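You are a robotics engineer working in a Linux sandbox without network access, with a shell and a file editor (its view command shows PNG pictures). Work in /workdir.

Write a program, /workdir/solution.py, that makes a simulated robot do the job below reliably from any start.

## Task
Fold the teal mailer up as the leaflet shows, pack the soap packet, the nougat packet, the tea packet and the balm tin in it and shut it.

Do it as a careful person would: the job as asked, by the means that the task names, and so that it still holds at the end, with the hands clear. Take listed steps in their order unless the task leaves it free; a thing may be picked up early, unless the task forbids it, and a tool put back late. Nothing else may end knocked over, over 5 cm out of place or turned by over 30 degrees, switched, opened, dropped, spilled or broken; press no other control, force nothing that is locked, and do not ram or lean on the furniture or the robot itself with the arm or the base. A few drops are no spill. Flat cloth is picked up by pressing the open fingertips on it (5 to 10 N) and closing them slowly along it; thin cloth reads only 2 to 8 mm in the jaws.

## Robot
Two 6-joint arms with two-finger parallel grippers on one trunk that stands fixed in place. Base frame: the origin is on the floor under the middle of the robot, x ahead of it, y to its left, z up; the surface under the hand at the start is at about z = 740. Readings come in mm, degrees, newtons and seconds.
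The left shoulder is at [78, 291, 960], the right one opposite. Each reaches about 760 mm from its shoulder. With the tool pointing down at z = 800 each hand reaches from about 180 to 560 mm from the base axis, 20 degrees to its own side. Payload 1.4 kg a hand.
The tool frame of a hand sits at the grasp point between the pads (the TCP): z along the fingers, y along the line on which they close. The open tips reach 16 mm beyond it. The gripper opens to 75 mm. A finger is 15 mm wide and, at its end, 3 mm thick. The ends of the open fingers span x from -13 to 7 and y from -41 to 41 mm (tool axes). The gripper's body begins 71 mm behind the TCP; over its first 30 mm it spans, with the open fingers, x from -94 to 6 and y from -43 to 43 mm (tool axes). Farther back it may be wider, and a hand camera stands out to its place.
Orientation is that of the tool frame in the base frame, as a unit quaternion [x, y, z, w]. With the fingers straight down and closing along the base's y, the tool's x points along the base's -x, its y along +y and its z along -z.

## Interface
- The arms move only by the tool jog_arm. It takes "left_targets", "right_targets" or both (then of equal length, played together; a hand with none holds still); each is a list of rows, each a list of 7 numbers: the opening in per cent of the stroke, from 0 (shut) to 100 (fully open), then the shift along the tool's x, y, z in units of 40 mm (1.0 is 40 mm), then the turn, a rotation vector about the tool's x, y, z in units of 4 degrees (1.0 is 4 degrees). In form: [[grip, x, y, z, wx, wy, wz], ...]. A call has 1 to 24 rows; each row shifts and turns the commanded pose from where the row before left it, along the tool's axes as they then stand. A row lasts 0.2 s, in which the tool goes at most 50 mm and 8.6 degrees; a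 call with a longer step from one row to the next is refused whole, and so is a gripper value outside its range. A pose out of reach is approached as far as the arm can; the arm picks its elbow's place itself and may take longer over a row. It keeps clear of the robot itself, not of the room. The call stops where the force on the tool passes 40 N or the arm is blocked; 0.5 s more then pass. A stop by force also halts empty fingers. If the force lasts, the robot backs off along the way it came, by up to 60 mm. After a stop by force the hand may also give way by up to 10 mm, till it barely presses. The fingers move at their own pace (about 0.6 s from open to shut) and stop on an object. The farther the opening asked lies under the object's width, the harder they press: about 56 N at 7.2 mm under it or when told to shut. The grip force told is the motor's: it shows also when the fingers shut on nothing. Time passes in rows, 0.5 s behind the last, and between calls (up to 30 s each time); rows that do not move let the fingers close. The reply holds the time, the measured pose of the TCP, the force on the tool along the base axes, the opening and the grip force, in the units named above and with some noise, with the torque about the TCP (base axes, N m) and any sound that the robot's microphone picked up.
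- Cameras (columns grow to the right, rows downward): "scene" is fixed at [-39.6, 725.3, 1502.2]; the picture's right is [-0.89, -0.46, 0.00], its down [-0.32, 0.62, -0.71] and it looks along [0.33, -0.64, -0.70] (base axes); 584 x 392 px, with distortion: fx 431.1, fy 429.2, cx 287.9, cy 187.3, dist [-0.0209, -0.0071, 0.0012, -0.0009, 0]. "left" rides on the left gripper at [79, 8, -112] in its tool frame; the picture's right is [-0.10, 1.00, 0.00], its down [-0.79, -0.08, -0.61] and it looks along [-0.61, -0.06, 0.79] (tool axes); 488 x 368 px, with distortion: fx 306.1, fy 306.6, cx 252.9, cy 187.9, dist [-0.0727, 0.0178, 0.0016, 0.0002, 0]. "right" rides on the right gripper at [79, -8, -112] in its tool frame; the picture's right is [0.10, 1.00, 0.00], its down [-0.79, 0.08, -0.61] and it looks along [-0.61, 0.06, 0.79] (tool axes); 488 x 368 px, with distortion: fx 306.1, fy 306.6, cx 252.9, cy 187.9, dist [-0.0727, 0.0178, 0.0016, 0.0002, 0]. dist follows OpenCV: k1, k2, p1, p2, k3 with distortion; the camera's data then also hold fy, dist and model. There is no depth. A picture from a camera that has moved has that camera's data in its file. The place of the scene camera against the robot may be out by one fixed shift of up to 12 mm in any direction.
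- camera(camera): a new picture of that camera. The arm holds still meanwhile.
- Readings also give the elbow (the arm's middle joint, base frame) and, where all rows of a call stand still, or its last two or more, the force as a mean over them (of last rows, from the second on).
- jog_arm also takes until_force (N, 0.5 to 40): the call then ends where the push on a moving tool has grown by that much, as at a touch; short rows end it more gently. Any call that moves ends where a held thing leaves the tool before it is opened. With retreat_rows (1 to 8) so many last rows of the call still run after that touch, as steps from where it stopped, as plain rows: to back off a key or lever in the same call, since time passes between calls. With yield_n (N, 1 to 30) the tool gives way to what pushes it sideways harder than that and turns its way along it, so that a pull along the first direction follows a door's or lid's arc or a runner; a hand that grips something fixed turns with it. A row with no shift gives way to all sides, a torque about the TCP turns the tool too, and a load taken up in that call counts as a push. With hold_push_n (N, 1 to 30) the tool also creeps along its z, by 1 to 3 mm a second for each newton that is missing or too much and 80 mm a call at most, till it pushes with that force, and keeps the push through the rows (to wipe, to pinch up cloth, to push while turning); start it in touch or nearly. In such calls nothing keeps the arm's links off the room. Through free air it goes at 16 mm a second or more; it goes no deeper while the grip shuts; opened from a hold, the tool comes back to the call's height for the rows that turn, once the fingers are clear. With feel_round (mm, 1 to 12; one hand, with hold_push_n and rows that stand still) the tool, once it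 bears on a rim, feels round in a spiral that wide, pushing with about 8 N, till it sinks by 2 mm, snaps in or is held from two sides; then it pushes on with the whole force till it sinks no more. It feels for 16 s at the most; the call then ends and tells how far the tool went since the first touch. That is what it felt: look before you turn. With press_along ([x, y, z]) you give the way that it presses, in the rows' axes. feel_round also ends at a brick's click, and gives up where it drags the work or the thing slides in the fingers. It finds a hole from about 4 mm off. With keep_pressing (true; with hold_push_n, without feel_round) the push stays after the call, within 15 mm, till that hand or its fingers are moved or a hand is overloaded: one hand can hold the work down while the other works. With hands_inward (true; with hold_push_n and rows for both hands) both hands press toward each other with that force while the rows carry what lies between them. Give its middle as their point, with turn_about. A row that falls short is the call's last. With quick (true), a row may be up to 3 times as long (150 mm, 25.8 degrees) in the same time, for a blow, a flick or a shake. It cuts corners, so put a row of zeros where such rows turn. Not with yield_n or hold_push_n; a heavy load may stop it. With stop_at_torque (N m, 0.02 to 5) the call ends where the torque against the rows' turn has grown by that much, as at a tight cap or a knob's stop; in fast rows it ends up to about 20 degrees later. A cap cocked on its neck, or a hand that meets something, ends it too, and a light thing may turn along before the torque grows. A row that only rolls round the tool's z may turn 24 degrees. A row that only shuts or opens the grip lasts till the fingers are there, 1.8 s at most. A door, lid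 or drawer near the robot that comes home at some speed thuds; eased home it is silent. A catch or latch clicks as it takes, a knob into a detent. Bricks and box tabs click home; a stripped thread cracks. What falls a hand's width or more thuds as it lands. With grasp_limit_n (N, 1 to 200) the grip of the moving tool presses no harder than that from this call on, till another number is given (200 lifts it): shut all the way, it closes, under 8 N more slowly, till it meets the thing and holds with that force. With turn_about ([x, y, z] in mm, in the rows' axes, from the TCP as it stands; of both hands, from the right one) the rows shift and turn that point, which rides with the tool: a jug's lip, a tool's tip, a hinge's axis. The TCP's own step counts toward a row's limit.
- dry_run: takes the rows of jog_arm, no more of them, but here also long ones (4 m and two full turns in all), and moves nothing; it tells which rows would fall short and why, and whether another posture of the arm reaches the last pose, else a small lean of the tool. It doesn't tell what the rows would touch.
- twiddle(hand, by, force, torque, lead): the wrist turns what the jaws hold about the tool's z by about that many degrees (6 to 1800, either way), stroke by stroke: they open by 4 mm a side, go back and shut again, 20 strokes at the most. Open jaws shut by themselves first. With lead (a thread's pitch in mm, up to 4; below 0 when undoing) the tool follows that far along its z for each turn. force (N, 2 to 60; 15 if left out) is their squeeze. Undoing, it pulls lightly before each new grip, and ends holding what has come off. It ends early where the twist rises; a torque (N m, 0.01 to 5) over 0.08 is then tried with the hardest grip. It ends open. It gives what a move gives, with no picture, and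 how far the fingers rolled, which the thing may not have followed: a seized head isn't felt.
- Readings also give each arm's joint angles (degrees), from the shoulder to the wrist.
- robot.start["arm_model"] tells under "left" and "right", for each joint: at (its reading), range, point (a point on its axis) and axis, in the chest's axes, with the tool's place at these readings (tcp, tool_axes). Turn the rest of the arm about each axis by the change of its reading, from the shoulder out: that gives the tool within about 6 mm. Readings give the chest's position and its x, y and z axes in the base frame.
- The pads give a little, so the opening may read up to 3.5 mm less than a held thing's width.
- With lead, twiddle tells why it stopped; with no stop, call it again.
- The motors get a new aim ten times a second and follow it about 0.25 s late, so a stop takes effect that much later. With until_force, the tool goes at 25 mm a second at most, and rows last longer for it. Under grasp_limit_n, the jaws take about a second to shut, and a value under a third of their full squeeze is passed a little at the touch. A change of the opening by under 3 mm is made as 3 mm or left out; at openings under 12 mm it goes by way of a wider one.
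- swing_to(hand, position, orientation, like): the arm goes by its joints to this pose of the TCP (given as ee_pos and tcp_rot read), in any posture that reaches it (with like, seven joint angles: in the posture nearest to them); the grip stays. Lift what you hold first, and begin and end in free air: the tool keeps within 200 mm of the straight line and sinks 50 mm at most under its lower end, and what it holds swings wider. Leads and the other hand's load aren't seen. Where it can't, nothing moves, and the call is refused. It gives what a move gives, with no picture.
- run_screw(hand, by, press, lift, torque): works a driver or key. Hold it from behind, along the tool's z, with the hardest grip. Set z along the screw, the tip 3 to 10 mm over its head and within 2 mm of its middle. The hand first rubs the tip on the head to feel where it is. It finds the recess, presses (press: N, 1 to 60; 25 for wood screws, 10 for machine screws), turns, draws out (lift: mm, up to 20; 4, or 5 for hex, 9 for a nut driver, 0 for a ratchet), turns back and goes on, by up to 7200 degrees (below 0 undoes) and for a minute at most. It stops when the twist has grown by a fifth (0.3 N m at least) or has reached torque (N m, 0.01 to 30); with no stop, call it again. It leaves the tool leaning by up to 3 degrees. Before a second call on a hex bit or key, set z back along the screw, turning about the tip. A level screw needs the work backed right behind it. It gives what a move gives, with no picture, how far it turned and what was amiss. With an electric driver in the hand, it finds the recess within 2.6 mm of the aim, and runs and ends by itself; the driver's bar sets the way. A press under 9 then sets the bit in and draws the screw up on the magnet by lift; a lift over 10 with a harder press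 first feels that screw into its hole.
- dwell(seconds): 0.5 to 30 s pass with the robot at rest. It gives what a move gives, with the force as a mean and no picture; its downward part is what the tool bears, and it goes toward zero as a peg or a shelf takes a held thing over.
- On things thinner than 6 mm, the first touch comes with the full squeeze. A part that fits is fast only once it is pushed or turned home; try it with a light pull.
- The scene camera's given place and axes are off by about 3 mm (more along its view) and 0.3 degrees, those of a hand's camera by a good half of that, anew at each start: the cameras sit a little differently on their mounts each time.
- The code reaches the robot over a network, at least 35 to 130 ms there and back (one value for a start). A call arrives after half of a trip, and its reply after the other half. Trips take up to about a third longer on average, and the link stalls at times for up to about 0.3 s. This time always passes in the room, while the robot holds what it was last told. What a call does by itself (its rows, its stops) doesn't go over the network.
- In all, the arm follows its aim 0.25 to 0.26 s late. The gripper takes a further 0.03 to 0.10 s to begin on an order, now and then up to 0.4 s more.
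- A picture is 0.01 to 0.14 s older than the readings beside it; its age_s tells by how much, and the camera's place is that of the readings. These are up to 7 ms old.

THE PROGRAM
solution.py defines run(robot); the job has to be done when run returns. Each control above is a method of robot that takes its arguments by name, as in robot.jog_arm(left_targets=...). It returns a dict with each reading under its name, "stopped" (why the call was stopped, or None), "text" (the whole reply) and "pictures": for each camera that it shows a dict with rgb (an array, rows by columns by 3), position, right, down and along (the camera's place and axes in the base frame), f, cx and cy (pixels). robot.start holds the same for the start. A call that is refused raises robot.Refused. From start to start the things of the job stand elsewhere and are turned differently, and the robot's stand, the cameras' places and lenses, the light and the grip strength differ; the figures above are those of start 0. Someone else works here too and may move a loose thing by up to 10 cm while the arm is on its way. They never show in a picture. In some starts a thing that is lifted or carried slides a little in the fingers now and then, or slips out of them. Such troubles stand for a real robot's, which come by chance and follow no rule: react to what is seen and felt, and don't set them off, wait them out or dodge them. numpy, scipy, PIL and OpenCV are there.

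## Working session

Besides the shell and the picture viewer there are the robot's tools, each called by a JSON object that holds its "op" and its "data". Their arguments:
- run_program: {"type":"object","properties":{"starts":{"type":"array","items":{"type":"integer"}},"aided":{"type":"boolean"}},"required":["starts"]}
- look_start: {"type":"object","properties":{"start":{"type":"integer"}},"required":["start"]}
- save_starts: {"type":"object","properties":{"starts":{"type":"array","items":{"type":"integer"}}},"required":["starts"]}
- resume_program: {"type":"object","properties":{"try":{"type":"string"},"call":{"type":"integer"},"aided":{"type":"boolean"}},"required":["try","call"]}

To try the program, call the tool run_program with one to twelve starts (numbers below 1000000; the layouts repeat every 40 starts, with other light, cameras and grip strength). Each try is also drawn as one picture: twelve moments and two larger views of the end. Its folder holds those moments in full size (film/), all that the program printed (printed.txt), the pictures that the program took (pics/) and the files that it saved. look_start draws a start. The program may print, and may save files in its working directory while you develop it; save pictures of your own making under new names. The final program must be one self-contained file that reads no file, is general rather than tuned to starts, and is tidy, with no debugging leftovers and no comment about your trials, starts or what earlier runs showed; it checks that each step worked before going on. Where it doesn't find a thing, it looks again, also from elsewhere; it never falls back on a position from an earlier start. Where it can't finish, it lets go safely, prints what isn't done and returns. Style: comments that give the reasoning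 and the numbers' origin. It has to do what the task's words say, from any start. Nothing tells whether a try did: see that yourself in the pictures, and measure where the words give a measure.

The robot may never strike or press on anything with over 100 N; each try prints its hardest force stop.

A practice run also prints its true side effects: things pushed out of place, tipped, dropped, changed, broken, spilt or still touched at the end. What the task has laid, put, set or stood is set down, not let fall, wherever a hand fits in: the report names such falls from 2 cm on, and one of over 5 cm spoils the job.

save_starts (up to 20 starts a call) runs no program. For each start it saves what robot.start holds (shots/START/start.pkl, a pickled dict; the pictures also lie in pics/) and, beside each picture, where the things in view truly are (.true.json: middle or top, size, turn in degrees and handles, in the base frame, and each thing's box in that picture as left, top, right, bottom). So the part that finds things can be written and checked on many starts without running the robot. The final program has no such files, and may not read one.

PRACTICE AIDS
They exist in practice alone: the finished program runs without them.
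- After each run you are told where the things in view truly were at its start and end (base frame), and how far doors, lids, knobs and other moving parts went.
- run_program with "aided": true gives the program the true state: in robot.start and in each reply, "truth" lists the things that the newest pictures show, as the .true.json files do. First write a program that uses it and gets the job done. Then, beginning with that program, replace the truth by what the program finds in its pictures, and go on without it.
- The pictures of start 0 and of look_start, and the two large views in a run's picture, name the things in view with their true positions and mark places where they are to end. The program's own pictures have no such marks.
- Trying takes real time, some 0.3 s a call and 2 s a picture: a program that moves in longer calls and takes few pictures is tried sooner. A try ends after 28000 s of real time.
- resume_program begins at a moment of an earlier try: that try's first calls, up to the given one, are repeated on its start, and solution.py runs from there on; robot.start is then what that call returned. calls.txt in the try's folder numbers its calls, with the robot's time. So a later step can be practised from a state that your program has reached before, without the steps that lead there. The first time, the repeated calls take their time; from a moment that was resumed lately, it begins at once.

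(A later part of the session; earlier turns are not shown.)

{"op": "run_program", "data": {"starts": [49,53,48,52,57,45,47,54,55,56,58,59], "aided": true}}

```text
start 49: the program ran to its end; ended at 1636 s after 1041 calls; force stops 0; side effects: none; picture: runs/114_start49/film.png
truly, at the start (base frame, mm): teal mailer middle [437.0, -33.0, 741.0], turned 172.0 degrees; soap packet middle [334.0, 243.0, 751.0], turned -110.0 degrees; teal mailer inside top [436.0, -37.0, 743.0], turned 172.0 degrees; nougat packet middle [239.0, 145.0, 750.0], turned 124.0 degrees; tea packet middle [340.0, -400.0, 751.0], turned 10.0 degrees; balm tin middle [507.0, -381.0, 751.0], turned 95.0 degrees; teal mailer right front ear middle [331.0, 68.0, 741.0], turned to -0.0 degrees (shut 90.0, open 0.0); teal mailer right lid wing middle [305.0, -186.0, 741.0], turned to 0.0 degrees (shut 90.0, open 0.0); teal mailer right inner wall middle [247.0, -5.0, 741.0], turned to 0.0 degrees (shut 90.0, open 0.0); teal mailer right wall top middle [279.0, -10.0, 741.0], turned to 0.0 degrees (shut 90.0, open 0.0); teal mailer right outer wall middle [311.0, -14.0, 741.0], turned to -0.0 degrees (shut 90.0, open 0.0); teal mailer lid middle [412.0, -201.0, 741.0], turned to -0.0 degrees (shut 90.0, open 0.0); teal mailer tuck flap middle [400.0, -280.0, 741.0], turned to -0.0 degrees (shut 90.0, open 0.0); teal mailer right back ear middle [306.0, -99.0, 741.0], turned to 0.0 degrees (shut 90.0, open 0.0); teal mailer back wall middle [424.0, -118.0, 741.0], turned to -0.0 degrees (shut 90.0, open 0.0); teal mailer front wall middle [449.0, 51.0, 741.0], turned to 0.0 degrees (shut 90.0, open 0.0)
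truly, at the end (base frame, mm): teal mailer right wall top middle [461.0, -89.0, 799.0], turned to 93.6 degrees (shut 90.0, open 0.0); teal mailer left wall top middle [460.0, 101.0, 800.0], turned to 90.4 degrees (shut 90.0, open 0.0); teal mailer right lid wing middle [460.0, -76.0, 778.0], turned to 103.7 degrees (shut 90.0, open 0.0); teal mailer right outer wall middle [461.0, -93.0, 771.0], turned to 89.5 degrees (shut 90.0, open 0.0); teal mailer left lid wing middle [460.0, 88.0, 778.0], turned to 102.2 degrees (shut 90.0, open 0.0); teal mailer right inner wall middle [461.0, -85.0, 771.0], turned to 85.7 degrees (shut 90.0, open 0.0); teal mailer left outer wall middle [460.0, 105.0, 771.0], turned to 89.5 degrees (shut 90.0, open 0.0); teal mailer left inner wall middle [460.0, 97.0, 771.0], turned to 88.9 degrees (shut 90.0, open 0.0); teal mailer tuck flap middle [406.0, 6.0, 773.0], turned to 90.3 degrees (shut 90.0, open 0.0); teal mailer front wall middle [403.0, 6.0, 770.0], turned to 89.2 degrees (shut 90.0, open 0.0); teal mailer lid middle [461.0, 6.0, 799.0], turned to 89.3 degrees (shut 90.0, open 0.0); teal mailer back wall middle [516.0, 6.0, 771.0], turned to 91.2 degrees (shut 90.0, open 0.0)
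truly, parts that move: teal mailer right front ear turns from 90 (shut) to 0 (open) degrees: -0 at the start, -14.4 to 136 on the way, 89.5 at the end; teal mailer right lid wing turns from 90 (shut) to 0 (open) degrees: 0 at the start, -0.3 to 172 on the way, 103.7 at the end; teal mailer right inner wall turns from 90 (shut) to 0 (open) degrees: 0 at the start, 0 to 110.3 on the way, 85.7 at the end; teal mailer right wall top turns from 90 (shut) to 0 (open) degrees: 0 at the start, 0 to 95 on the way, 93.6 at the end; teal mailer right outer wall turns from 90 (shut) to 0 (open) degrees: -0 at the start, -0.1 to 90.4 on the way, 89.5 at the end; teal mailer lid turns from 90 (shut) to 0 (open) degrees: -0 at the start, -7 to 90.3 on the way, 89.3 at the end; teal mailer tuck flap turns from 90 (shut) to 0 (open) degrees: -0 at the start, -0.1 to 116 on the way, 90.3 at the end; teal mailer right back ear turns from 90 (shut) to 0 (open) degrees: 0 at the start, -4.1 to 128.6 on the way, 89.5 at the end

start 53: the program ran to its end; ended at 1653 s after 1027 calls; force stops 0; side effects: none; picture: runs/114_start53/film.png
truly, at the start (base frame, mm): teal mailer middle [409.0, -154.0, 741.0], turned 32.0 degrees; soap packet middle [369.0, 302.0, 751.0], turned 11.0 degrees; teal mailer inside top [407.0, -150.0, 743.0], turned 32.0 degrees; nougat packet middle [492.0, 212.0, 750.0], turned 119.0 degrees; tea packet middle [473.0, -366.0, 751.0], turned -78.0 degrees; balm tin middle [642.0, -396.0, 751.0], turned -76.0 degrees; teal mailer tuck flap middle [276.0, 58.0, 741.0], turned to -0.0 degrees (shut 90.0, open 0.0); teal mailer lid middle [319.0, -10.0, 741.0], turned to -0.0 degrees (shut 90.0, open 0.0); teal mailer left lid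 wing middle [227.0, -67.0, 741.0], turned to 0.0 degrees (shut 90.0, open 0.0); teal mailer right lid wing middle [410.0, 48.0, 741.0], turned to 0.0 degrees (shut 90.0, open 0.0); teal mailer back wall middle [363.0, -81.0, 741.0], turned to -0.0 degrees (shut 90.0, open 0.0); teal mailer left back ear middle [263.0, -146.0, 741.0], turned to 0.0 degrees (shut 90.0, open 0.0); teal mailer right back ear middle [465.0, -19.0, 741.0], turned to 0.0 degrees (shut 90.0, open 0.0); teal mailer left outer wall middle [301.0, -222.0, 741.0], turned to -0.0 degrees (shut 90.0, open 0.0); teal mailer right outer wall middle [517.0, -86.0, 741.0], turned to -0.0 degrees (shut 90.0, open 0.0); teal mailer left wall top middle [274.0, -239.0, 741.0], turned to 0.0 degrees (shut 90.0, open 0.0)
truly, at the end (base frame, mm): teal mailer middle [447.0, -1.0, 741.0], turned -91.0 degrees; soap packet middle [379.0, 468.0, 751.0], turned -61.0 degrees; teal mailer inside top [451.0, -1.0, 743.0], turned -91.0 degrees; nougat packet middle [489.0, 470.0, 750.0], turned -158.0 degrees; tea packet middle [508.0, -465.0, 751.0], turned -110.0 degrees; balm tin middle [398.0, -469.0, 751.0], turned -75.0 degrees; teal mailer right inner wall middle [444.0, -109.0, 803.0], turned to 74.0 degrees (shut 90.0, open 0.0); teal mailer right wall top middle [444.0, -136.0, 790.0], turned to 36.5 degrees (shut 90.0, open 0.0); teal mailer right lid wing middle [521.0, -111.0, 854.0], turned to 0.3 degrees (shut 90.0, open 0.0); teal mailer right front ear middle [410.0, -99.0, 771.0], turned to 82.2 degrees (shut 90.0, open 0.0); teal mailer left front ear middle [412.0, 106.0, 771.0], turned to 63.4 degrees (shut 90.0, open 0.0); teal mailer left inner wall middle [451.0, 185.0, 769.0], turned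 to 21.4 degrees (shut 90.0, open 0.0); teal mailer left lid wing middle [526.0, 105.0, 853.0], turned to 0.2 degrees (shut 90.0, open 0.0); teal mailer right outer wall middle [444.0, -118.0, 764.0], turned to 51.4 degrees (shut 90.0, open 0.0); teal mailer left wall top middle [450.0, 157.0, 753.0], turned to 0.8 degrees (shut 90.0, open 0.0); teal mailer tuck flap middle [534.0, -3.0, 932.0], turned to 11.3 degrees (shut 90.0, open 0.0)
truly, parts that move: teal mailer tuck flap turns from 90 (shut) to 0 (open) degrees: -0 at the start, -0 to 48.6 on the way, 11.3 at the end; teal mailer lid turns from 90 (shut) to 0 (open) degrees: -0 at the start, -0.7 to 9 on the way, -0.7 at the end; teal mailer left lid wing turns from 90 (shut) to 0 (open) degrees: 0 at the start, 0 to 0.2 on the way, 0.2 at the end; teal mailer right lid wing turns from 90 (shut) to 0 (open) degrees: 0 at the start, 0 to 0.4 on the way, 0.3 at the end; teal mailer back wall turns from 90 (shut) to 0 (open) degrees: -0 at the start, -0 to 138.3 on the way, 79.9 at the end; teal mailer left back ear turns from 90 (shut) to 0 (open) degrees: 0 at the start, -0.9 to 130.2 on the way, 59.9 at the end; teal mailer right back ear turns from 90 (shut) to 0 (open) degrees: 0 at the start, -7.2 to 128.1 on the way, 78.8 at the end; teal mailer left outer wall turns from 90 (shut) to 0 (open) degrees: -0 at the start, -0 to 81.7 on the way, 10.7 at the end

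start 48: the program ran to its end; ended at 1481 s after 969 calls; force stops 0; side effects: none; picture: runs/114_start48/film.png
truly, at the start (base frame, mm): teal mailer middle [376.0, -87.0, 741.0], turned -10.0 degrees; soap packet middle [225.0, 265.0, 751.0], turned -72.0 degrees; teal mailer inside top [376.0, -83.0, 743.0], turned -10.0 degrees; nougat packet middle [215.0, 170.0, 750.0], turned 69.0 degrees; tea packet middle [242.0, -246.0, 751.0], turned 179.0 degrees; balm tin middle [375.0, -298.0, 751.0], turned 119.0 degrees; teal mailer left lid wing middle [299.0, 100.0, 741.0], turned to 0.0 degrees (shut 90.0, open 0.0); teal mailer front wall middle [361.0, -171.0, 741.0], turned to 0.0 degrees (shut 90.0, open 0.0); teal mailer lid middle [405.0, 80.0, 741.0], turned to -0.0 degrees (shut 90.0, open 0.0); teal mailer left back ear middle [273.0, 17.0, 741.0], turned to 0.0 degrees (shut 90.0, open 0.0); teal mailer left front ear middle [243.0, -148.0, 741.0], turned to -0.0 degrees (shut 90.0, open 0.0); teal mailer tuck flap middle [419.0, 159.0, 741.0], turned to -0.0 degrees (shut 90.0, open 0.0); teal mailer back wall middle [391.0, -2.0, 741.0], turned to -0.0 degrees (shut 90.0, open 0.0); teal mailer right front ear middle [479.0, -190.0, 741.0], turned to -0.0 degrees (shut 90.0, open 0.0); teal mailer left outer wall middle [250.0, -64.0, 741.0], turned to -0.0 degrees (shut 90.0, open 0.0); teal mailer left wall top middle [218.0, -59.0, 741.0], turned to 0.0 degrees (shut 90.0, open 0.0)
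truly, at the end (base frame, mm): teal mailer middle [435.0, 2.0, 741.0], turned -93.0 degrees; soap packet middle [371.0, 466.0, 751.0], turned -61.0 degrees; teal mailer inside top [439.0, 2.0, 743.0], turned -93.0 degrees; nougat packet middle [477.0, 467.0, 750.0], turned 22.0 degrees; tea packet middle [492.0, -464.0, 751.0], turned -111.0 degrees; teal mailer right inner wall middle [430.0, -106.0, 804.0], turned to 69.7 degrees (shut 90.0, open 0.0); teal mailer right wall top middle [429.0, -132.0, 790.0], turned to 38.6 degrees (shut 90.0, open 0.0); teal mailer right lid wing middle [504.0, -109.0, 854.0], turned to 0.1 degrees (shut 90.0, open 0.0); teal mailer left front ear middle [403.0, 109.0, 771.0], turned to 64.2 degrees (shut 90.0, open 0.0); teal mailer right front ear middle [396.0, -95.0, 772.0], turned to 81.9 degrees (shut 90.0, open 0.0); teal mailer left lid wing middle [514.0, 107.0, 854.0], turned to 0.3 degrees (shut 90.0, open 0.0); teal mailer left inner wall middle [444.0, 189.0, 768.0], turned to 19.1 degrees (shut 90.0, open 0.0); teal mailer right outer wall middle [430.0, -114.0, 764.0], turned to 51.3 degrees (shut 90.0, open 0.0); teal mailer left wall top middle [443.0, 161.0, 753.0], turned to 0.0 degrees (shut 90.0, open 0.0); teal mailer tuck flap middle [517.0, -2.0, 933.0], turned to 11.1 degrees (shut 90.0, open 0.0); teal mailer left outer wall middle [441.0, 129.0, 747.0], turned to 10.9 degrees (shut 90.0, open 0.0)
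truly, parts that move: teal mailer left lid wing turns from 90 (shut) to 0 (open) degrees: 0 at the start, 0 to 0.3 on the way, 0.3 at the end; teal mailer front wall turns from 90 (shut) to 0 (open) degrees: 0 at the start, 0 to 141.3 on the way, 84 at the end; teal mailer lid turns from 90 (shut) to 0 (open) degrees: -0 at the start, -0.8 to 9.2 on the way, -0.6 at the end; teal mailer left back ear turns from 90 (shut) to 0 (open) degrees: 0 at the start, -0.9 to 128.9 on the way, 58.7 at the end; teal mailer left front ear turns from 90 (shut) to 0 (open) degrees: -0 at the start, -13.6 to 138.3 on the way, 64.2 at the end; teal mailer tuck flap turns from 90 (shut) to 0 (open) degrees: -0 at the start, -0 to 48.9 on the way, 11.1 at the end; teal mailer back wall turns from 90 (shut) to 0 (open) degrees: -0 at the start, -0 to 140.3 on the way, 81.7 at the end; teal mailer right front ear turns from 90 (shut) to 0 (open) degrees: -0 at the start, -13.6 to 139.2 on the way, 81.9 at the end

start 52: the program ran to its end; ended at 1729 s after 1045 calls; force stops 0; side effects: none; picture: runs/114_start52/film.png
truly, at the start (base frame, mm): teal mailer middle [447.0, -105.0, 741.0], turned -127.0 degrees; soap packet middle [537.0, 264.0, 751.0], turned -54.0 degrees; teal mailer inside top [450.0, -107.0, 743.0], turned -127.0 degrees; nougat packet middle [470.0, 169.0, 750.0], turned -176.0 degrees; tea packet middle [451.0, -446.0, 751.0], turned -11.0 degrees; balm tin middle [629.0, -423.0, 751.0], turned -66.0 degrees; teal mailer right wall top middle [350.0, -232.0, 741.0], turned to 0.0 degrees (shut 90.0, open 0.0); teal mailer right inner wall middle [330.0, -257.0, 741.0], turned to 0.0 degrees (shut 90.0, open 0.0); teal mailer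 right outer wall middle [369.0, -206.0, 741.0], turned to -0.0 degrees (shut 90.0, open 0.0); teal mailer right back ear middle [441.0, -251.0, 741.0], turned to 0.0 degrees (shut 90.0, open 0.0); teal mailer right front ear middle [307.0, -149.0, 741.0], turned to -0.0 degrees (shut 90.0, open 0.0); teal mailer right lid wing middle [516.0, -295.0, 741.0], turned to 0.0 degrees (shut 90.0, open 0.0); teal mailer back wall middle [515.0, -157.0, 741.0], turned to -0.0 degrees (shut 90.0, open 0.0); teal mailer front wall middle [379.0, -53.0, 741.0], turned to 0.0 degrees (shut 90.0, open 0.0); teal mailer lid middle [581.0, -208.0, 741.0], turned to -0.0 degrees (shut 90.0, open 0.0); teal mailer tuck flap middle [645.0, -257.0, 741.0], turned to -0.0 degrees (shut 90.0, open 0.0)
truly, at the end (base frame, mm): teal mailer left wall top middle [467.0, 106.0, 800.0], turned to 90.1 degrees (shut 90.0, open 0.0); teal mailer right wall top middle [472.0, -84.0, 799.0], turned to 93.5 degrees (shut 90.0, open 0.0); teal mailer right lid wing middle [471.0, -71.0, 778.0], turned to 103.0 degrees (shut 90.0, open 0.0); teal mailer left lid wing middle [467.0, 93.0, 778.0], turned to 103.1 degrees (shut 90.0, open 0.0); teal mailer right outer wall middle [472.0, -88.0, 771.0], turned to 89.5 degrees (shut 90.0, open 0.0); teal mailer left outer wall middle [466.0, 109.0, 771.0], turned to 89.5 degrees (shut 90.0, open 0.0); teal mailer left inner wall middle [467.0, 102.0, 771.0], turned to 89.2 degrees (shut 90.0, open 0.0); teal mailer right inner wall middle [472.0, -80.0, 771.0], turned to 85.8 degrees (shut 90.0, open 0.0); teal mailer tuck flap middle [415.0, 9.0, 773.0], turned to 90.4 degrees (shut 90.0, open 0.0); teal mailer front wall middle [412.0, 9.0, 770.0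], turned to 89.2 degrees (shut 90.0, open 0.0); teal mailer lid middle [470.0, 11.0, 799.0], turned to 89.2 degrees (shut 90.0, open 0.0); teal mailer back wall middle [525.0, 12.0, 771.0], turned to 91.2 degrees (shut 90.0, open 0.0)
truly, parts that move: teal mailer right wall top turns from 90 (shut) to 0 (open) degrees: 0 at the start, 0 to 94.9 on the way, 93.5 at the end; teal mailer right inner wall turns from 90 (shut) to 0 (open) degrees: 0 at the start, -0.1 to 111.5 on the way, 85.8 at the end; teal mailer right outer wall turns from 90 (shut) to 0 (open) degrees: -0 at the start, -0.1 to 90.4 on the way, 89.5 at the end; teal mailer right back ear turns from 90 (shut) to 0 (open) degrees: 0 at the start, -9.9 to 129.8 on the way, 89.5 at the end; teal mailer right front ear turns from 90 (shut) to 0 (open) degrees: -0 at the start, -14.2 to 134.7 on the way, 89.5 at the end; teal mailer right lid wing turns from 90 (shut) to 0 (open) degrees: 0 at the start, -0.1 to 172 on the way, 103 at the end; teal mailer back wall turns from 90 (shut) to 0 (open) degrees: -0 at the start, -0 to 139.6 on the way, 91.2 at the end; teal mailer front wall turns from 90 (shut) to 0 (open) degrees: 0 at the start, 0 to 141.6 on the way, 89.2 at the end

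start 57: the program ran to its end; ended at 1622 s after 1024 calls; force stops 1, the hardest at 40 N; side effects: none; picture: runs/114_start57/film.png
truly, at the start (base frame, mm): teal mailer middle [342.0, -65.0, 741.0], turned 116.0 degrees; soap packet middle [339.0, 262.0, 751.0], turned -24.0 degrees; teal mailer inside top [338.0, -67.0, 743.0], turned 116.0 degrees; nougat packet middle [424.0, 199.0, 750.0], turned -179.0 degrees; tea packet middle [214.0, -395.0, 751.0], turned 169.0 degrees; balm tin middle [321.0, -385.0, 751.0], turned -153.0 degrees; teal mailer right front ear middle [364.0, 79.0, 741.0], turned to -0.0 degrees (shut 90.0, open 0.0); teal mailer right wall top middle [271.0, 78.0, 741.0], turned to 0.0 degrees (shut 90.0, open 0.0); teal mailer right outer wall middle [285.0, 49.0, 741.0], turned to -0.0 degrees (shut 90.0, open 0.0); teal mailer right inner wall middle [257.0, 107.0, 741.0], turned to 0.0 degrees (shut 90.0, open 0.0); teal mailer right back ear middle [213.0, 5.0, 741.0], turned to 0.0 degrees (shut 90.0, open 0.0); teal mailer front wall middle [418.0, -28.0, 741.0], turned to 0.0 degrees (shut 90.0, open 0.0); teal mailer left back ear middle [319.0, -210.0, 741.0], turned to 0.0 degrees (shut 90.0, open 0.0); teal mailer left lid wing middle [237.0, -238.0, 741.0], turned to 0.0 degrees (shut 90.0, open 0.0); teal mailer back wall middle [265.0, -103.0, 741.0], turned to -0.0 degrees (shut 90.0, open 0.0); teal mailer lid middle [190.0, -140.0, 741.0], turned to -0.0 degrees (shut 90.0, open 0.0)
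truly, at the end (base frame, mm): teal mailer middle [443.0, 12.0, 741.0], turned -95.0 degrees; soap packet middle [369.0, 470.0, 751.0], turned -60.0 degrees; teal mailer inside top [447.0, 12.0, 743.0], turned -95.0 degrees; nougat packet middle [473.0, 479.0, 750.0], turned -157.0 degrees; tea packet middle [265.0, -420.0, 751.0], turned 170.0 degrees; balm tin middle [391.0, -456.0, 751.0], turned -151.0 degrees; teal mailer right inner wall middle [434.0, -96.0, 803.0], turned to 74.4 degrees (shut 90.0, open 0.0); teal mailer right wall top middle [431.0, -122.0, 790.0], turned to 34.5 degrees (shut 90.0, open 0.0); teal mailer right lid wing middle [511.0, -103.0, 853.0], turned to 0.0 degrees (shut 90.0, open 0.0); teal mailer right front ear middle [400.0, -83.0, 772.0], turned to 81.8 degrees (shut 90.0, open 0.0); teal mailer left front ear middle [415.0, 121.0, 771.0], turned to 63.7 degrees (shut 90.0, open 0.0); teal mailer right outer wall middle [433.0, -104.0, 764.0], turned to 51.5 degrees (shut 90.0, open 0.0); teal mailer left inner wall middle [459.0, 197.0, 769.0], turned to 20.9 degrees (shut 90.0, open 0.0); teal mailer left lid wing middle [530.0, 113.0, 853.0], turned to 0.2 degrees (shut 90.0, open 0.0); teal mailer tuck flap middle [530.0, 4.0, 932.0], turned to 11.4 degrees (shut 90.0, open 0.0); teal mailer right back ear middle [472.0, -91.0, 773.0], turned to 78.6 degrees (shut 90.0, open 0.0)
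truly, parts that move: teal mailer right front ear turns from 90 (shut) to 0 (open) degrees: -0 at the start, -13.8 to 135.5 on the way, 81.8 at the end; teal mailer right wall top turns from 90 (shut) to 0 (open) degrees: 0 at the start, 0 to 78.7 on the way, 34.5 at the end; teal mailer right outer wall turns from 90 (shut) to 0 (open) degrees: -0 at the start, -0.1 to 90.6 on the way, 51.5 at the end; teal mailer right inner wall turns from 90 (shut) to 0 (open) degrees: 0 at the start, -0.1 to 124.6 on the way, 74.4 at the end; teal mailer right back ear turns from 90 (shut) to 0 (open) degrees: 0 at the start, -1 to 129.1 on the way, 78.6 at the end; teal mailer front wall turns from 90 (shut) to 0 (open) degrees: 0 at the start, 0 to 141.4 on the way, 83.8 at the end; teal mailer left back ear turns from 90 (shut) to 0 (open) degrees: 0 at the start, -5.9 to 129 on the way, 65.9 at the end; teal mailer left lid wing turns from 90 (shut) to 0 (open) degrees: 0 at the start, 0 to 0.2 on the way, 0.2 at the end

start 45: the program ran to its end; ended at 1369 s after 859 calls; force stops 0; side effects: none; picture: runs/114_start45/film.png
truly, at the start (base frame, mm): teal mailer middle [451.0, 113.0, 741.0], turned -127.0 degrees; soap packet middle [363.0, 427.0, 751.0], turned 158.0 degrees; teal mailer inside top [454.0, 110.0, 743.0], turned -127.0 degrees; nougat packet middle [375.0, 316.0, 750.0], turned -169.0 degrees; tea packet middle [433.0, -187.0, 751.0], turned -136.0 degrees; balm tin middle [568.0, -321.0, 751.0], turned 52.0 degrees; teal mailer front wall middle [383.0, 164.0, 741.0], turned to 0.0 degrees (shut 90.0, open 0.0); teal mailer right front ear middle [312.0, 68.0, 741.0], turned to -0.0 degrees (shut 90.0, open 0.0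); teal mailer left front ear middle [456.0, 259.0, 741.0], turned to -0.0 degrees (shut 90.0, open 0.0); teal mailer right outer wall middle [374.0, 11.0, 741.0], turned to -0.0 degrees (shut 90.0, open 0.0); teal mailer right wall top middle [355.0, -15.0, 741.0], turned to 0.0 degrees (shut 90.0, open 0.0); teal mailer right inner wall middle [335.0, -40.0, 741.0], turned to 0.0 degrees (shut 90.0, open 0.0); teal mailer left outer wall middle [528.0, 214.0, 741.0], turned to -0.0 degrees (shut 90.0, open 0.0); teal mailer back wall middle [519.0, 61.0, 741.0], turned to -0.0 degrees (shut 90.0, open 0.0); teal mailer left wall top middle [547.0, 240.0, 741.0], turned to 0.0 degrees (shut 90.0, open 0.0); teal mailer right back ear middle [446.0, -34.0, 741.0], turned to 0.0 degrees (shut 90.0, open 0.0)
truly, at the end (base frame, mm): teal mailer middle [453.0, -15.0, 741.0], turned -94.0 degrees; soap packet middle [363.0, 427.0, 751.0], turned 158.0 degrees; teal mailer inside top [457.0, -15.0, 743.0], turned -94.0 degrees; nougat packet middle [473.0, 461.0, 750.0], turned -157.0 degrees; tea packet middle [498.0, -476.0, 751.0], turned -113.0 degrees; teal mailer right inner wall middle [445.0, -126.0, 805.0], turned to 66.1 degrees (shut 90.0, open 0.0); teal mailer right front ear middle [392.0, -109.0, 779.0], turned to 81.8 degrees (shut 90.0, open 0.0); teal mailer right wall top middle [444.0, -151.0, 788.0], turned to 38.3 degrees (shut 90.0, open 0.0); teal mailer left front ear middle [394.0, 108.0, 769.0], turned to 20.9 degrees (shut 90.0, open 0.0); teal mailer right lid wing middle [521.0, -128.0, 854.0], turned to 0.3 degrees (shut 90.0, open 0.0); teal mailer left inner wall middle [465.0, 173.0, 765.0], turned to 16.1 degrees (shut 90.0, open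 0.0); teal mailer left lid wing middle [535.0, 89.0, 854.0], turned to 0.1 degrees (shut 90.0, open 0.0); teal mailer right outer wall middle [445.0, -132.0, 763.0], turned to 48.4 degrees (shut 90.0, open 0.0); teal mailer tuck flap middle [538.0, -20.0, 932.0], turned to 10.9 degrees (shut 90.0, open 0.0); teal mailer left wall top middle [463.0, 144.0, 752.0], turned to -1.0 degrees (shut 90.0, open 0.0); teal mailer right back ear middle [483.0, -117.0, 773.0], turned to 78.3 degrees (shut 90.0, open 0.0)
truly, parts that move: teal mailer front wall turns from 90 (shut) to 0 (open) degrees: 0 at the start, 0 to 142.5 on the way, 51.6 at the end; teal mailer right front ear turns from 90 (shut) to 0 (open) degrees: -0 at the start, -17.4 to 142.6 on the way, 81.8 at the end; teal mailer left front ear turns from 90 (shut) to 0 (open) degrees: -0 at the start, -17.4 to 130.6 on the way, 20.9 at the end; teal mailer right outer wall turns from 90 (shut) to 0 (open) degrees: -0 at the start, -0.1 to 90.6 on the way, 48.4 at the end; teal mailer right wall top turns from 90 (shut) to 0 (open) degrees: 0 at the start, 0 to 81.3 on the way, 38.3 at the end; teal mailer right inner wall turns from 90 (shut) to 0 (open) degrees: 0 at the start, -0.1 to 123.3 on the way, 66.1 at the end; teal mailer left outer wall turns from 90 (shut) to 0 (open) degrees: -0 at the start, -0 to 76 on the way, 10.2 at the end; teal mailer back wall turns from 90 (shut) to 0 (open) degrees: -0 at the start, -0 to 139.4 on the way, 80.6 at the end

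start 47: the program ran to its end; ended at 1542 s after 978 calls; force stops 0; side effects: none; picture: runs/114_start47/film.png
truly, at the start (base frame, mm): teal mailer middle [501.0, 51.0, 741.0], turned 84.0 degrees; soap packet middle [486.0, 477.0, 751.0], turned 68.0 degrees; teal mailer inside top [497.0, 51.0, 743.0], turned 84.0 degrees; nougat packet middle [561.0, 369.0, 750.0], turned 100.0 degrees; tea packet middle [421.0, -259.0, 751.0], turned -77.0 degrees; balm tin middle [296.0, -128.0, 751.0], turned 29.0 degrees; teal mailer right lid wing middle [344.0, 178.0, 741.0], turned to 0.0 degrees (shut 90.0, open 0.0); teal mailer right back ear middle [431.0, 179.0, 741.0], turned to 0.0 degrees (shut 90.0, open 0.0); teal mailer left lid wing middle [320.0, -38.0, 741.0], turned to 0.0 degrees (shut 90.0, open 0.0); teal mailer tuck flap middle [253.0, 79.0, 741.0], turned to -0.0 degrees (shut 90.0, open 0.0); teal mailer lid middle [333.0, 70.0, 741.0], turned to -0.0 degrees (shut 90.0, open 0.0); teal mailer left back ear middle [404.0, -59.0, 741.0], turned to 0.0 degrees (shut 90.0, open 0.0); teal mailer right wall top middle [520.0, 210.0, 741.0], turned to 0.0 degrees (shut 90.0, open 0.0); teal mailer right inner wall middle [523.0, 241.0, 741.0], turned to 0.0 degrees (shut 90.0, open 0.0); teal mailer back wall middle [416.0, 60.0, 741.0], turned to -0.0 degrees (shut 90.0, open 0.0); teal mailer right outer wall middle [516.0, 177.0, 741.0], turned to -0.0 degrees (shut 90.0, open 0.0)
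truly, at the end (base frame, mm): teal mailer middle [451.0, 4.0, 741.0], turned -90.0 degrees; soap packet middle [486.0, 477.0, 751.0], turned 68.0 degrees; teal mailer inside top [455.0, 4.0, 743.0], turned -90.0 degrees; nougat packet middle [375.0, 475.0, 750.0], turned 30.0 degrees; balm tin middle [495.0, -458.0, 751.0], turned 37.0 degrees; teal mailer right inner wall middle [452.0, -103.0, 802.0], turned to 73.5 degrees (shut 90.0, open 0.0); teal mailer right wall top middle [453.0, -131.0, 790.0], turned to 37.7 degrees (shut 90.0, open 0.0); teal mailer right lid wing middle [523.0, -104.0, 854.0], turned to 0.1 degrees (shut 90.0, open 0.0); teal mailer right front ear middle [418.0, -94.0, 771.0], turned to 83.5 degrees (shut 90.0, open 0.0); teal mailer left front ear middle [414.0, 110.0, 771.0], turned to 63.0 degrees (shut 90.0, open 0.0); teal mailer left lid wing middle [522.0, 113.0, 854.0], turned to -1.3 degrees (shut 90.0, open 0.0); teal mailer left inner wall middle [450.0, 191.0, 768.0], turned to 20.0 degrees (shut 90.0, open 0.0); teal mailer right outer wall middle [452.0, -113.0, 764.0], turned to 51.4 degrees (shut 90.0, open 0.0); teal mailer tuck flap middle [524.0, 5.0, 933.0], turned to 19.1 degrees (shut 90.0, open 0.0); teal mailer left wall top middle [450.0, 163.0, 753.0], turned to 0.0 degrees (shut 90.0, open 0.0); teal mailer right back ear middle [488.0, -94.0, 772.0], turned to 81.2 degrees (shut 90.0, open 0.0)
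truly, parts that move: teal mailer right lid wing turns from 90 (shut) to 0 (open) degrees: 0 at the start, 0 to 0.1 on the way, 0.1 at the end; teal mailer right back ear turns from 90 (shut) to 0 (open) degrees: 0 at the start, -15 to 129.8 on the way, 81.2 at the end; teal mailer left lid wing turns from 90 (shut) to 0 (open) degrees: 0 at the start, -1.4 to 0.2 on the way, -1.3 at the end; teal mailer tuck flap turns from 90 (shut) to 0 (open) degrees: -0 at the start, -0 to 48.3 on the way, 19.1 at the end; teal mailer lid turns from 90 (shut) to 0 (open) degrees: -0 at the start, -0.8 to 13.6 on the way, -0.6 at the end; teal mailer left back ear turns from 90 (shut) to 0 (open) degrees: 0 at the start, -15 to 135.2 on the way, 60.8 at the end; teal mailer right wall top turns from 90 (shut) to 0 (open) degrees: 0 at the start, 0 to 84.8 on the way, 37.7 at the end; teal mailer right inner wall turns from 90 (shut) to 0 (open) degrees: 0 at the start, -0.1 to 123.2 on the way, 73.5 at the end

start 54: the program ran to its end; ended at 1596 s after 1013 calls; force stops 0; side effects: none; picture: runs/114_start54/film.png
truly, at the start (base frame, mm): teal mailer middle [533.0, 69.0, 741.0], turned 144.0 degrees; soap packet middle [468.0, 360.0, 751.0], turned 99.0 degrees; teal mailer inside top [530.0, 66.0, 743.0], turned 144.0 degrees; nougat packet middle [573.0, 332.0, 750.0], turned 177.0 degrees; tea packet middle [507.0, -373.0, 751.0], turned -122.0 degrees; balm tin middle [403.0, -327.0, 751.0], turned -47.0 degrees; teal mailer right inner wall middle [377.0, 181.0, 741.0], turned to 0.0 degrees (shut 90.0, open 0.0); teal mailer right wall top middle [403.0, 162.0, 741.0], turned to 0.0 degrees (shut 90.0, open 0.0); teal mailer right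 back ear middle [386.0, 71.0, 741.0], turned to 0.0 degrees (shut 90.0, open 0.0); teal mailer right outer wall middle [429.0, 144.0, 741.0], turned to -0.0 degrees (shut 90.0, open 0.0); teal mailer right lid wing middle [345.0, -6.0, 741.0], turned to 0.0 degrees (shut 90.0, open 0.0); teal mailer tuck flap middle [387.0, -134.0, 741.0], turned to -0.0 degrees (shut 90.0, open 0.0); teal mailer right front ear middle [485.0, 207.0, 741.0], turned to -0.0 degrees (shut 90.0, open 0.0); teal mailer lid middle [434.0, -68.0, 741.0], turned to -0.0 degrees (shut 90.0, open 0.0); teal mailer back wall middle [483.0, 0.0, 741.0], turned to -0.0 degrees (shut 90.0, open 0.0); teal mailer front wall middle [583.0, 138.0, 741.0], turned to 0.0 degrees (shut 90.0, open 0.0)
truly, at the end (base frame, mm): teal mailer middle [447.0, 4.0, 741.0], turned -91.0 degrees; teal mailer inside top [451.0, 4.0, 743.0], turned -91.0 degrees; nougat packet middle [498.0, 472.0, 750.0], turned -158.0 degrees; tea packet middle [401.0, -462.0, 751.0], turned -117.0 degrees; balm tin middle [519.0, -464.0, 751.0], turned -38.0 degrees; teal mailer right lid wing middle [506.0, -106.0, 855.0], turned to -0.4 degrees (shut 90.0, open 0.0); teal mailer left lid wing middle [511.0, 111.0, 855.0], turned to 0.1 degrees (shut 90.0, open 0.0); teal mailer right wall top middle [445.0, -91.0, 800.0], turned to 80.3 degrees (shut 90.0, open 0.0); teal mailer left front ear middle [411.0, 118.0, 769.0], turned to 43.8 degrees (shut 90.0, open 0.0); teal mailer tuck flap middle [508.0, 3.0, 934.0], turned to 11.2 degrees (shut 90.0, open 0.0); teal mailer left inner wall middle [452.0, 193.0, 757.0], turned to 22.3 degrees (shut 90.0, open 0.0); teal mailer right outer wall middle [445.0, -95.0, 771.0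], turned to 89.6 degrees (shut 90.0, open 0.0); teal mailer right inner wall middle [445.0, -87.0, 772.0], turned to 98.9 degrees (shut 90.0, open 0.0); teal mailer left wall top middle [451.0, 164.0, 744.0], turned to 0.8 degrees (shut 90.0, open 0.0); teal mailer left outer wall middle [450.0, 131.0, 743.0], turned to 2.6 degrees (shut 90.0, open 0.0); teal mailer left back ear middle [486.0, 111.0, 770.0], turned to 57.4 degrees (shut 90.0, open 0.0)
truly, parts that move: teal mailer right inner wall turns from 90 (shut) to 0 (open) degrees: 0 at the start, -0.2 to 124.6 on the way, 98.9 at the end; teal mailer right wall top turns from 90 (shut) to 0 (open) degrees: 0 at the start, 0 to 90 on the way, 80.3 at the end; teal mailer right back ear turns from 90 (shut) to 0 (open) degrees: 0 at the start, -4.2 to 131.7 on the way, 89.5 at the end; teal mailer right outer wall turns from 90 (shut) to 0 (open) degrees: -0 at the start, -0.2 to 90.6 on the way, 89.6 at the end; teal mailer right lid wing turns from 90 (shut) to 0 (open) degrees: 0 at the start, -0.4 to 0 on the way, -0.4 at the end; teal mailer tuck flap turns from 90 (shut) to 0 (open) degrees: -0 at the start, -0 to 49.2 on the way, 11.2 at the end; teal mailer right front ear turns from 90 (shut) to 0 (open) degrees: -0 at the start, -11.7 to 138.1 on the way, 89.5 at the end; teal mailer lid turns from 90 (shut) to 0 (open) degrees: -0 at the start, -0.7 to 8.7 on the way, -0.7 at the end

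start 55: the program ran to its end; ended at 1649 s after 1046 calls; force stops 0; side effects: none; picture: runs/114_start55/film.png
truly, at the start (base frame, mm): teal mailer middle [333.0, -41.0, 741.0], turned -85.0 degrees; soap packet middle [413.0, 387.0, 751.0], turned -46.0 degrees; teal mailer inside top [337.0, -41.0, 743.0], turned -85.0 degrees; nougat packet middle [245.0, 243.0, 750.0], turned 126.0 degrees; tea packet middle [601.0, -251.0, 751.0], turned -11.0 degrees; balm tin middle [394.0, -432.0, 751.0], turned 116.0 degrees; teal mailer left front ear middle [239.0, 71.0, 741.0], turned to -0.0 degrees (shut 90.0, open 0.0); teal mailer left outer wall middle [322.0, 86.0, 741.0], turned to -0.0 degrees (shut 90.0, open 0.0); teal mailer right outer wall middle [345.0, -168.0, 741.0], turned to -0.0 degrees (shut 90.0, open 0.0); teal mailer right front ear middle [260.0, -168.0, 741.0], turned to -0.0 degrees (shut 90.0, open 0.0); teal mailer left wall top middle [319.0, 118.0, 741.0], turned to 0.0 degrees (shut 90.0, open 0.0); teal mailer right wall top middle [348.0, -200.0, 741.0], turned to 0.0 degrees (shut 90.0, open 0.0); teal mailer left inner wall middle [316.0, 150.0, 741.0], turned to 0.0 degrees (shut 90.0, open 0.0); teal mailer front wall middle [248.0, -49.0, 741.0], turned to 0.0 degrees (shut 90.0, open 0.0); teal mailer right inner wall middle [350.0, -232.0, 741.0], turned to 0.0 degrees (shut 90.0, open 0.0); teal mailer right back ear middle [428.0, -153.0, 741.0], turned to 0.0 degrees (shut 90.0, open 0.0)
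truly, at the end (base frame, mm): teal mailer middle [438.0, -4.0, 741.0], turned -94.0 degrees; soap packet middle [376.0, 463.0, 751.0], turned -61.0 degrees; teal mailer inside top [442.0, -4.0, 743.0], turned -94.0 degrees; nougat packet middle [484.0, 465.0, 750.0], turned -158.0 degrees; tea packet middle [502.0, -467.0, 751.0], turned 69.0 degrees; balm tin middle [394.0, -432.0, 751.0], turned 116.0 degrees; teal mailer right inner wall middle [430.0, -113.0, 804.0], turned to 74.5 degrees (shut 90.0, open 0.0); teal mailer right wall top middle [429.0, -139.0, 790.0], turned to 31.8 degrees (shut 90.0, open 0.0); teal mailer right lid wing middle [508.0, -118.0, 853.0], turned to 0.3 degrees (shut 90.0, open 0.0); teal mailer right front ear middle [397.0, -99.0, 771.0], turned to 83.2 degrees (shut 90.0, open 0.0); teal mailer left front ear middle [410.0, 104.0, 771.0], turned to 63.5 degrees (shut 90.0, open 0.0); teal mailer left inner wall middle [452.0, 182.0, 768.0], turned to 20.3 degrees (shut 90.0, open 0.0); teal mailer right outer wall middle [430.0, -120.0, 764.0], turned to 51.3 degrees (shut 90.0, open 0.0); teal mailer left lid wing middle [524.0, 98.0, 853.0], turned to 0.1 degrees (shut 90.0, open 0.0); teal mailer tuck flap middle [526.0, -11.0, 932.0], turned to 10.7 degrees (shut 90.0, open 0.0); teal mailer left wall top middle [450.0, 154.0, 753.0], turned to 0.1 degrees (shut 90.0, open 0.0)
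truly, parts that move: teal mailer left front ear turns from 90 (shut) to 0 (open) degrees: -0 at the start, -20.9 to 136.5 on the way, 63.5 at the end; teal mailer left outer wall turns from 90 (shut) to 0 (open) degrees: -0 at the start, -0.1 to 79.2 on the way, 10.5 at the end; teal mailer right outer wall turns from 90 (shut) to 0 (open) degrees: -0 at the start, -0.1 to 90.6 on the way, 51.3 at the end; teal mailer right front ear turns from 90 (shut) to 0 (open) degrees: -0 at the start, -20.9 to 134.6 on the way, 83.2 at the end; teal mailer left wall top turns from 90 (shut) to 0 (open) degrees: 0 at the start, -0.1 to 8.3 on the way, 0.1 at the end; teal mailer right wall top turns from 90 (shut) to 0 (open) degrees: 0 at the start, 0 to 70.3 on the way, 31.8 at the end; teal mailer left inner wall turns from 90 (shut) to 0 (open) degrees: 0 at the start, -0.1 to 51.8 on the way, 20.3 at the end; teal mailer front wall turns from 90 (shut) to 0 (open) degrees: 0 at the start, 0 to 143.8 on the way, 85.6 at the end

start 56: the program ran to its end; ended at 2020 s after 1243 calls; force stops 0; side effects: none; picture: runs/114_start56/film.png
truly, at the start (base frame, mm): teal mailer middle [542.0, 43.0, 741.0], turned 123.0 degrees; soap packet middle [366.0, 336.0, 751.0], turned -91.0 degrees; teal mailer inside top [538.0, 41.0, 743.0], turned 123.0 degrees; nougat packet middle [264.0, 162.0, 750.0], turned 93.0 degrees; tea packet middle [431.0, -315.0, 751.0], turned 120.0 degrees; balm tin middle [330.0, -321.0, 751.0], turned 61.0 degrees; teal mailer tuck flap middle [333.0, -94.0, 741.0], turned to -0.0 degrees (shut 90.0, open 0.0); teal mailer right lid wing middle [340.0, 40.0, 741.0], turned to 0.0 degrees (shut 90.0, open 0.0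); teal mailer right back ear middle [406.0, 97.0, 741.0], turned to 0.0 degrees (shut 90.0, open 0.0); teal mailer lid middle [400.0, -50.0, 741.0], turned to -0.0 degrees (shut 90.0, open 0.0); teal mailer left lid wing middle [459.0, -141.0, 741.0], turned to 0.0 degrees (shut 90.0, open 0.0); teal mailer right wall top middle [454.0, 177.0, 741.0], turned to 0.0 degrees (shut 90.0, open 0.0); teal mailer right inner wall middle [437.0, 204.0, 741.0], turned to 0.0 degrees (shut 90.0, open 0.0); teal mailer right outer wall middle [472.0, 150.0, 741.0], turned to -0.0 degrees (shut 90.0, open 0.0); teal mailer back wall middle [470.0, -4.0, 741.0], turned to -0.0 degrees (shut 90.0, open 0.0); teal mailer left back ear middle [537.0, -103.0, 741.0], turned to 0.0 degrees (shut 90.0, open 0.0)
truly, at the end (base frame, mm): teal mailer left wall top middle [459.0, 101.0, 800.0], turned to 79.6 degrees (shut 90.0, open 0.0); teal mailer right wall top middle [462.0, -89.0, 799.0], turned to 93.6 degrees (shut 90.0, open 0.0); teal mailer right lid wing middle [461.0, -76.0, 779.0], turned to 103.2 degrees (shut 90.0, open 0.0); teal mailer left lid wing middle [458.0, 88.0, 779.0], turned to 102.2 degrees (shut 90.0, open 0.0); teal mailer right outer wall middle [462.0, -93.0, 771.0], turned to 89.5 degrees (shut 90.0, open 0.0); teal mailer left outer wall middle [459.0, 104.0, 771.0], turned to 89.6 degrees (shut 90.0, open 0.0); teal mailer left inner wall middle [459.0, 97.0, 772.0], turned to 99.6 degrees (shut 90.0, open 0.0); teal mailer right inner wall middle [462.0, -86.0, 771.0], turned to 85.6 degrees (shut 90.0, open 0.0); teal mailer tuck flap middle [407.0, 5.0, 775.0], turned to 91.4 degrees (shut 90.0, open 0.0); teal mailer front wall middle [404.0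, 5.0, 770.0], turned to 89.1 degrees (shut 90.0, open 0.0); teal mailer lid middle [461.0, 6.0, 800.0], turned to 88.2 degrees (shut 90.0, open 0.0); teal mailer back wall middle [517.0, 7.0, 771.0], turned to 91.3 degrees (shut 90.0, open 0.0)
truly, parts that move: teal mailer tuck flap turns from 90 (shut) to 0 (open) degrees: -0 at the start, -0 to 116 on the way, 91.4 at the end; teal mailer right lid wing turns from 90 (shut) to 0 (open) degrees: 0 at the start, -3.7 to 172 on the way, 103.2 at the end; teal mailer right back ear turns from 90 (shut) to 0 (open) degrees: 0 at the start, -6.7 to 130.9 on the way, 89.5 at the end; teal mailer lid turns from 90 (shut) to 0 (open) degrees: -0 at the start, -7.4 to 88.5 on the way, 88.2 at the end; teal mailer left lid wing turns from 90 (shut) to 0 (open) degrees: 0 at the start, -0.5 to 172 on the way, 102.2 at the end; teal mailer right wall top turns from 90 (shut) to 0 (open) degrees: 0 at the start, 0 to 99.2 on the way, 93.6 at the end; teal mailer right inner wall turns from 90 (shut) to 0 (open) degrees: 0 at the start, 0 to 123 on the way, 85.6 at the end; teal mailer right outer wall turns from 90 (shut) to 0 (open) degrees: -0 at the start, -0.1 to 90.5 on the way, 89.5 at the end

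start 58: the program ran to its end; ended at 1665 s after 1053 calls; force stops 0; side effects: none; picture: runs/114_start58/film.png
truly, at the start (base frame, mm): teal mailer middle [470.0, 43.0, 741.0], turned -113.0 degrees; soap packet middle [432.0, 327.0, 751.0], turned 75.0 degrees; teal mailer inside top [474.0, 41.0, 743.0], turned -113.0 degrees; nougat packet middle [548.0, 322.0, 750.0], turned 137.0 degrees; tea packet middle [640.0, -392.0, 751.0], turned -59.0 degrees; balm tin middle [469.0, -277.0, 751.0], turned 93.0 degrees; teal mailer right front ear middle [346.0, -34.0, 741.0], turned to -0.0 degrees (shut 90.0, open 0.0); teal mailer right inner wall middle [395.0, -133.0, 741.0], turned to 0.0 degrees (shut 90.0, open 0.0); teal mailer right wall top middle [407.0, -104.0, 741.0], turned to 0.0 degrees (shut 90.0, open 0.0); teal mailer right outer wall middle [420.0, -74.0, 741.0], turned to -0.0 degrees (shut 90.0, open 0.0); teal mailer front wall middle [392.0, 77.0, 741.0], turned to 0.0 degrees (shut 90.0, open 0.0); teal mailer left front ear middle [440.0, 186.0, 741.0], turned to -0.0 degrees (shut 90.0, open 0.0); teal mailer right back ear middle [500.0, -100.0, 741.0], turned to 0.0 degrees (shut 90.0, open 0.0); teal mailer left outer wall middle [521.0, 160.0, 741.0], turned to -0.0 degrees (shut 90.0, open 0.0); teal mailer left wall top middle [534.0, 190.0, 741.0], turned to 0.0 degrees (shut 90.0, open 0.0); teal mailer back wall middle [549.0, 9.0, 741.0], turned to -0.0 degrees (shut 90.0, open 0.0)
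truly, at the end (base frame, mm): teal mailer middle [437.0, -11.0, 741.0], turned -95.0 degrees; soap packet middle [511.0, 456.0, 751.0], turned 109.0 degrees; teal mailer inside top [441.0, -12.0, 743.0], turned -95.0 degrees; balm tin middle [484.0, -479.0, 751.0], turned 101.0 degrees; teal mailer right inner wall middle [427.0, -117.0, 801.0], turned to 73.6 degrees (shut 90.0, open 0.0); teal mailer right wall top middle [424.0, -145.0, 791.0], turned to 40.5 degrees (shut 90.0, open 0.0); teal mailer right lid wing middle [498.0, -126.0, 854.0], turned to 0.0 degrees (shut 90.0, open 0.0); teal mailer left front ear middle [409.0, 99.0, 772.0], turned to 60.6 degrees (shut 90.0, open 0.0); teal mailer right front ear middle [392.0, -106.0, 772.0], turned to 81.4 degrees (shut 90.0, open 0.0); teal mailer left lid wing middle [518.0, 90.0, 854.0], turned to 0.0 degrees (shut 90.0, open 0.0); teal mailer left inner wall middle [454.0, 174.0, 769.0], turned to 22.1 degrees (shut 90.0, open 0.0); teal mailer tuck flap middle [512.0, -18.0, 933.0], turned to 12.6 degrees (shut 90.0, open 0.0); teal mailer right outer wall middle [426.0, -127.0, 764.0], turned to 51.6 degrees (shut 90.0, open 0.0); teal mailer left wall top middle [452.0, 147.0, 752.0], turned to 0.7 degrees (shut 90.0, open 0.0); teal mailer right back ear middle [464.0, -113.0, 772.0], turned to 80.3 degrees (shut 90.0, open 0.0); teal mailer left outer wall middle [449.0, 115.0, 747.0], turned to 10.2 degrees (shut 90.0, open 0.0)
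truly, parts that move: teal mailer right front ear turns from 90 (shut) to 0 (open) degrees: -0 at the start, -10.1 to 140 on the way, 81.4 at the end; teal mailer right inner wall turns from 90 (shut) to 0 (open) degrees: 0 at the start, -1.4 to 123.6 on the way, 73.6 at the end; teal mailer right wall top turns from 90 (shut) to 0 (open) degrees: 0 at the start, 0 to 92.2 on the way, 40.5 at the end; teal mailer right outer wall turns from 90 (shut) to 0 (open) degrees: -0 at the start, -1 to 90.7 on the way, 51.6 at the end; teal mailer front wall turns from 90 (shut) to 0 (open) degrees: 0 at the start, -0.1 to 139.6 on the way, 83 at the end; teal mailer left front ear turns from 90 (shut) to 0 (open) degrees: -0 at the start, -10.1 to 130.8 on the way, 60.6 at the end; teal mailer right back ear turns from 90 (shut) to 0 (open) degrees: 0 at the start, -11.3 to 129.8 on the way, 80.3 at the end; teal mailer left outer wall turns from 90 (shut) to 0 (open) degrees: -0 at the start, -0.1 to 76.1 on the way, 10.2 at the end

start 59: the program ran to its end; ended at 1704 s after 1073 calls; force stops 0; side effects: none; picture: runs/114_start59/film.png
truly, at the start (base frame, mm): teal mailer middle [573.0, -69.0, 741.0], turned 95.0 degrees; soap packet middle [393.0, 291.0, 751.0], turned 3.0 degrees; teal mailer inside top [569.0, -69.0, 743.0], turned 95.0 degrees; nougat packet middle [435.0, 185.0, 750.0], turned 169.0 degrees; tea packet middle [505.0, -401.0, 751.0], turned -179.0 degrees; balm tin middle [421.0, -288.0, 751.0], turned 8.0 degrees; teal mailer left lid wing middle [412.0, -191.0, 741.0], turned to 0.0 degrees (shut 90.0, open 0.0); teal mailer tuck flap middle [324.0, -90.0, 741.0], turned to -0.0 degrees (shut 90.0, open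 0.0); teal mailer lid middle [404.0, -84.0, 741.0], turned to -0.0 degrees (shut 90.0, open 0.0); teal mailer left back ear middle [499.0, -196.0, 741.0], turned to 0.0 degrees (shut 90.0, open 0.0); teal mailer back wall middle [487.0, -76.0, 741.0], turned to -0.0 degrees (shut 90.0, open 0.0); teal mailer right lid wing middle [393.0, 24.0, 741.0], turned to 0.0 degrees (shut 90.0, open 0.0); teal mailer left outer wall middle [583.0, -196.0, 741.0], turned to -0.0 degrees (shut 90.0, open 0.0); teal mailer left wall top middle [586.0, -228.0, 741.0], turned to 0.0 degrees (shut 90.0, open 0.0); teal mailer left inner wall middle [589.0, -260.0, 741.0], turned to 0.0 degrees (shut 90.0, open 0.0); teal mailer right back ear middle [478.0, 43.0, 741.0], turned to 0.0 degrees (shut 90.0, open 0.0)
truly, at the end (base frame, mm): teal mailer middle [453.0, 5.0, 742.0], turned -92.0 degrees; soap packet middle [368.0, 469.0, 751.0], turned -60.0 degrees; teal mailer inside top [457.0, 5.0, 743.0], turned -92.0 degrees; tea packet middle [395.0, -457.0, 751.0], turned -117.0 degrees; balm tin middle [513.0, -455.0, 751.0], turned 19.0 degrees; teal mailer right inner wall middle [449.0, -103.0, 801.0], turned to 73.2 degrees (shut 90.0, open 0.0); teal mailer right wall top middle [448.0, -130.0, 790.0], turned to 39.6 degrees (shut 90.0, open 0.0); teal mailer right lid wing middle [511.0, -106.0, 855.0], turned to -0.5 degrees (shut 90.0, open 0.0); teal mailer right front ear middle [417.0, -91.0, 770.0], turned to 84.9 degrees (shut 90.0, open 0.0); teal mailer left wall top middle [457.0, 100.0, 799.0], turned to 95.0 degrees (shut 90.0, open 0.0); teal mailer left lid wing middle [519.0, 111.0, 855.0], turned to -1.4 degrees (shut 90.0, open 0.0); teal mailer tuck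 flap middle [514.0, 3.0, 934.0], turned to 11.5 degrees (shut 90.0, open 0.0); teal mailer right outer wall middle [449.0, -112.0, 764.0], turned to 50.7 degrees (shut 90.0, open 0.0); teal mailer left front ear middle [424.0, 101.0, 770.0], turned to 89.5 degrees (shut 90.0, open 0.0); teal mailer left outer wall middle [457.0, 103.0, 771.0], turned to 89.6 degrees (shut 90.0, open 0.0); teal mailer right back ear middle [482.0, -93.0, 770.0], turned to 84.8 degrees (shut 90.0, open 0.0)
truly, parts that move: teal mailer left lid wing turns from 90 (shut) to 0 (open) degrees: 0 at the start, -1.4 to 0 on the way, -1.4 at the end; teal mailer tuck flap turns from 90 (shut) to 0 (open) degrees: -0 at the start, -0 to 49 on the way, 11.5 at the end; teal mailer lid turns from 90 (shut) to 0 (open) degrees: -0 at the start, -0.9 to 12.9 on the way, -0.7 at the end; teal mailer left back ear turns from 90 (shut) to 0 (open) degrees: 0 at the start, -4.8 to 137 on the way, 89.5 at the end; teal mailer back wall turns from 90 (shut) to 0 (open) degrees: -0 at the start, -0 to 137.1 on the way, 87.8 at the end; teal mailer right lid wing turns from 90 (shut) to 0 (open) degrees: 0 at the start, -0.5 to 0 on the way, -0.5 at the end; teal mailer left outer wall turns from 90 (shut) to 0 (open) degrees: -0 at the start, -0 to 90.4 on the way, 89.6 at the end; teal mailer left wall top turns from 90 (shut) to 0 (open) degrees: 0 at the start, -0.3 to 95 on the way, 95 at the end
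```

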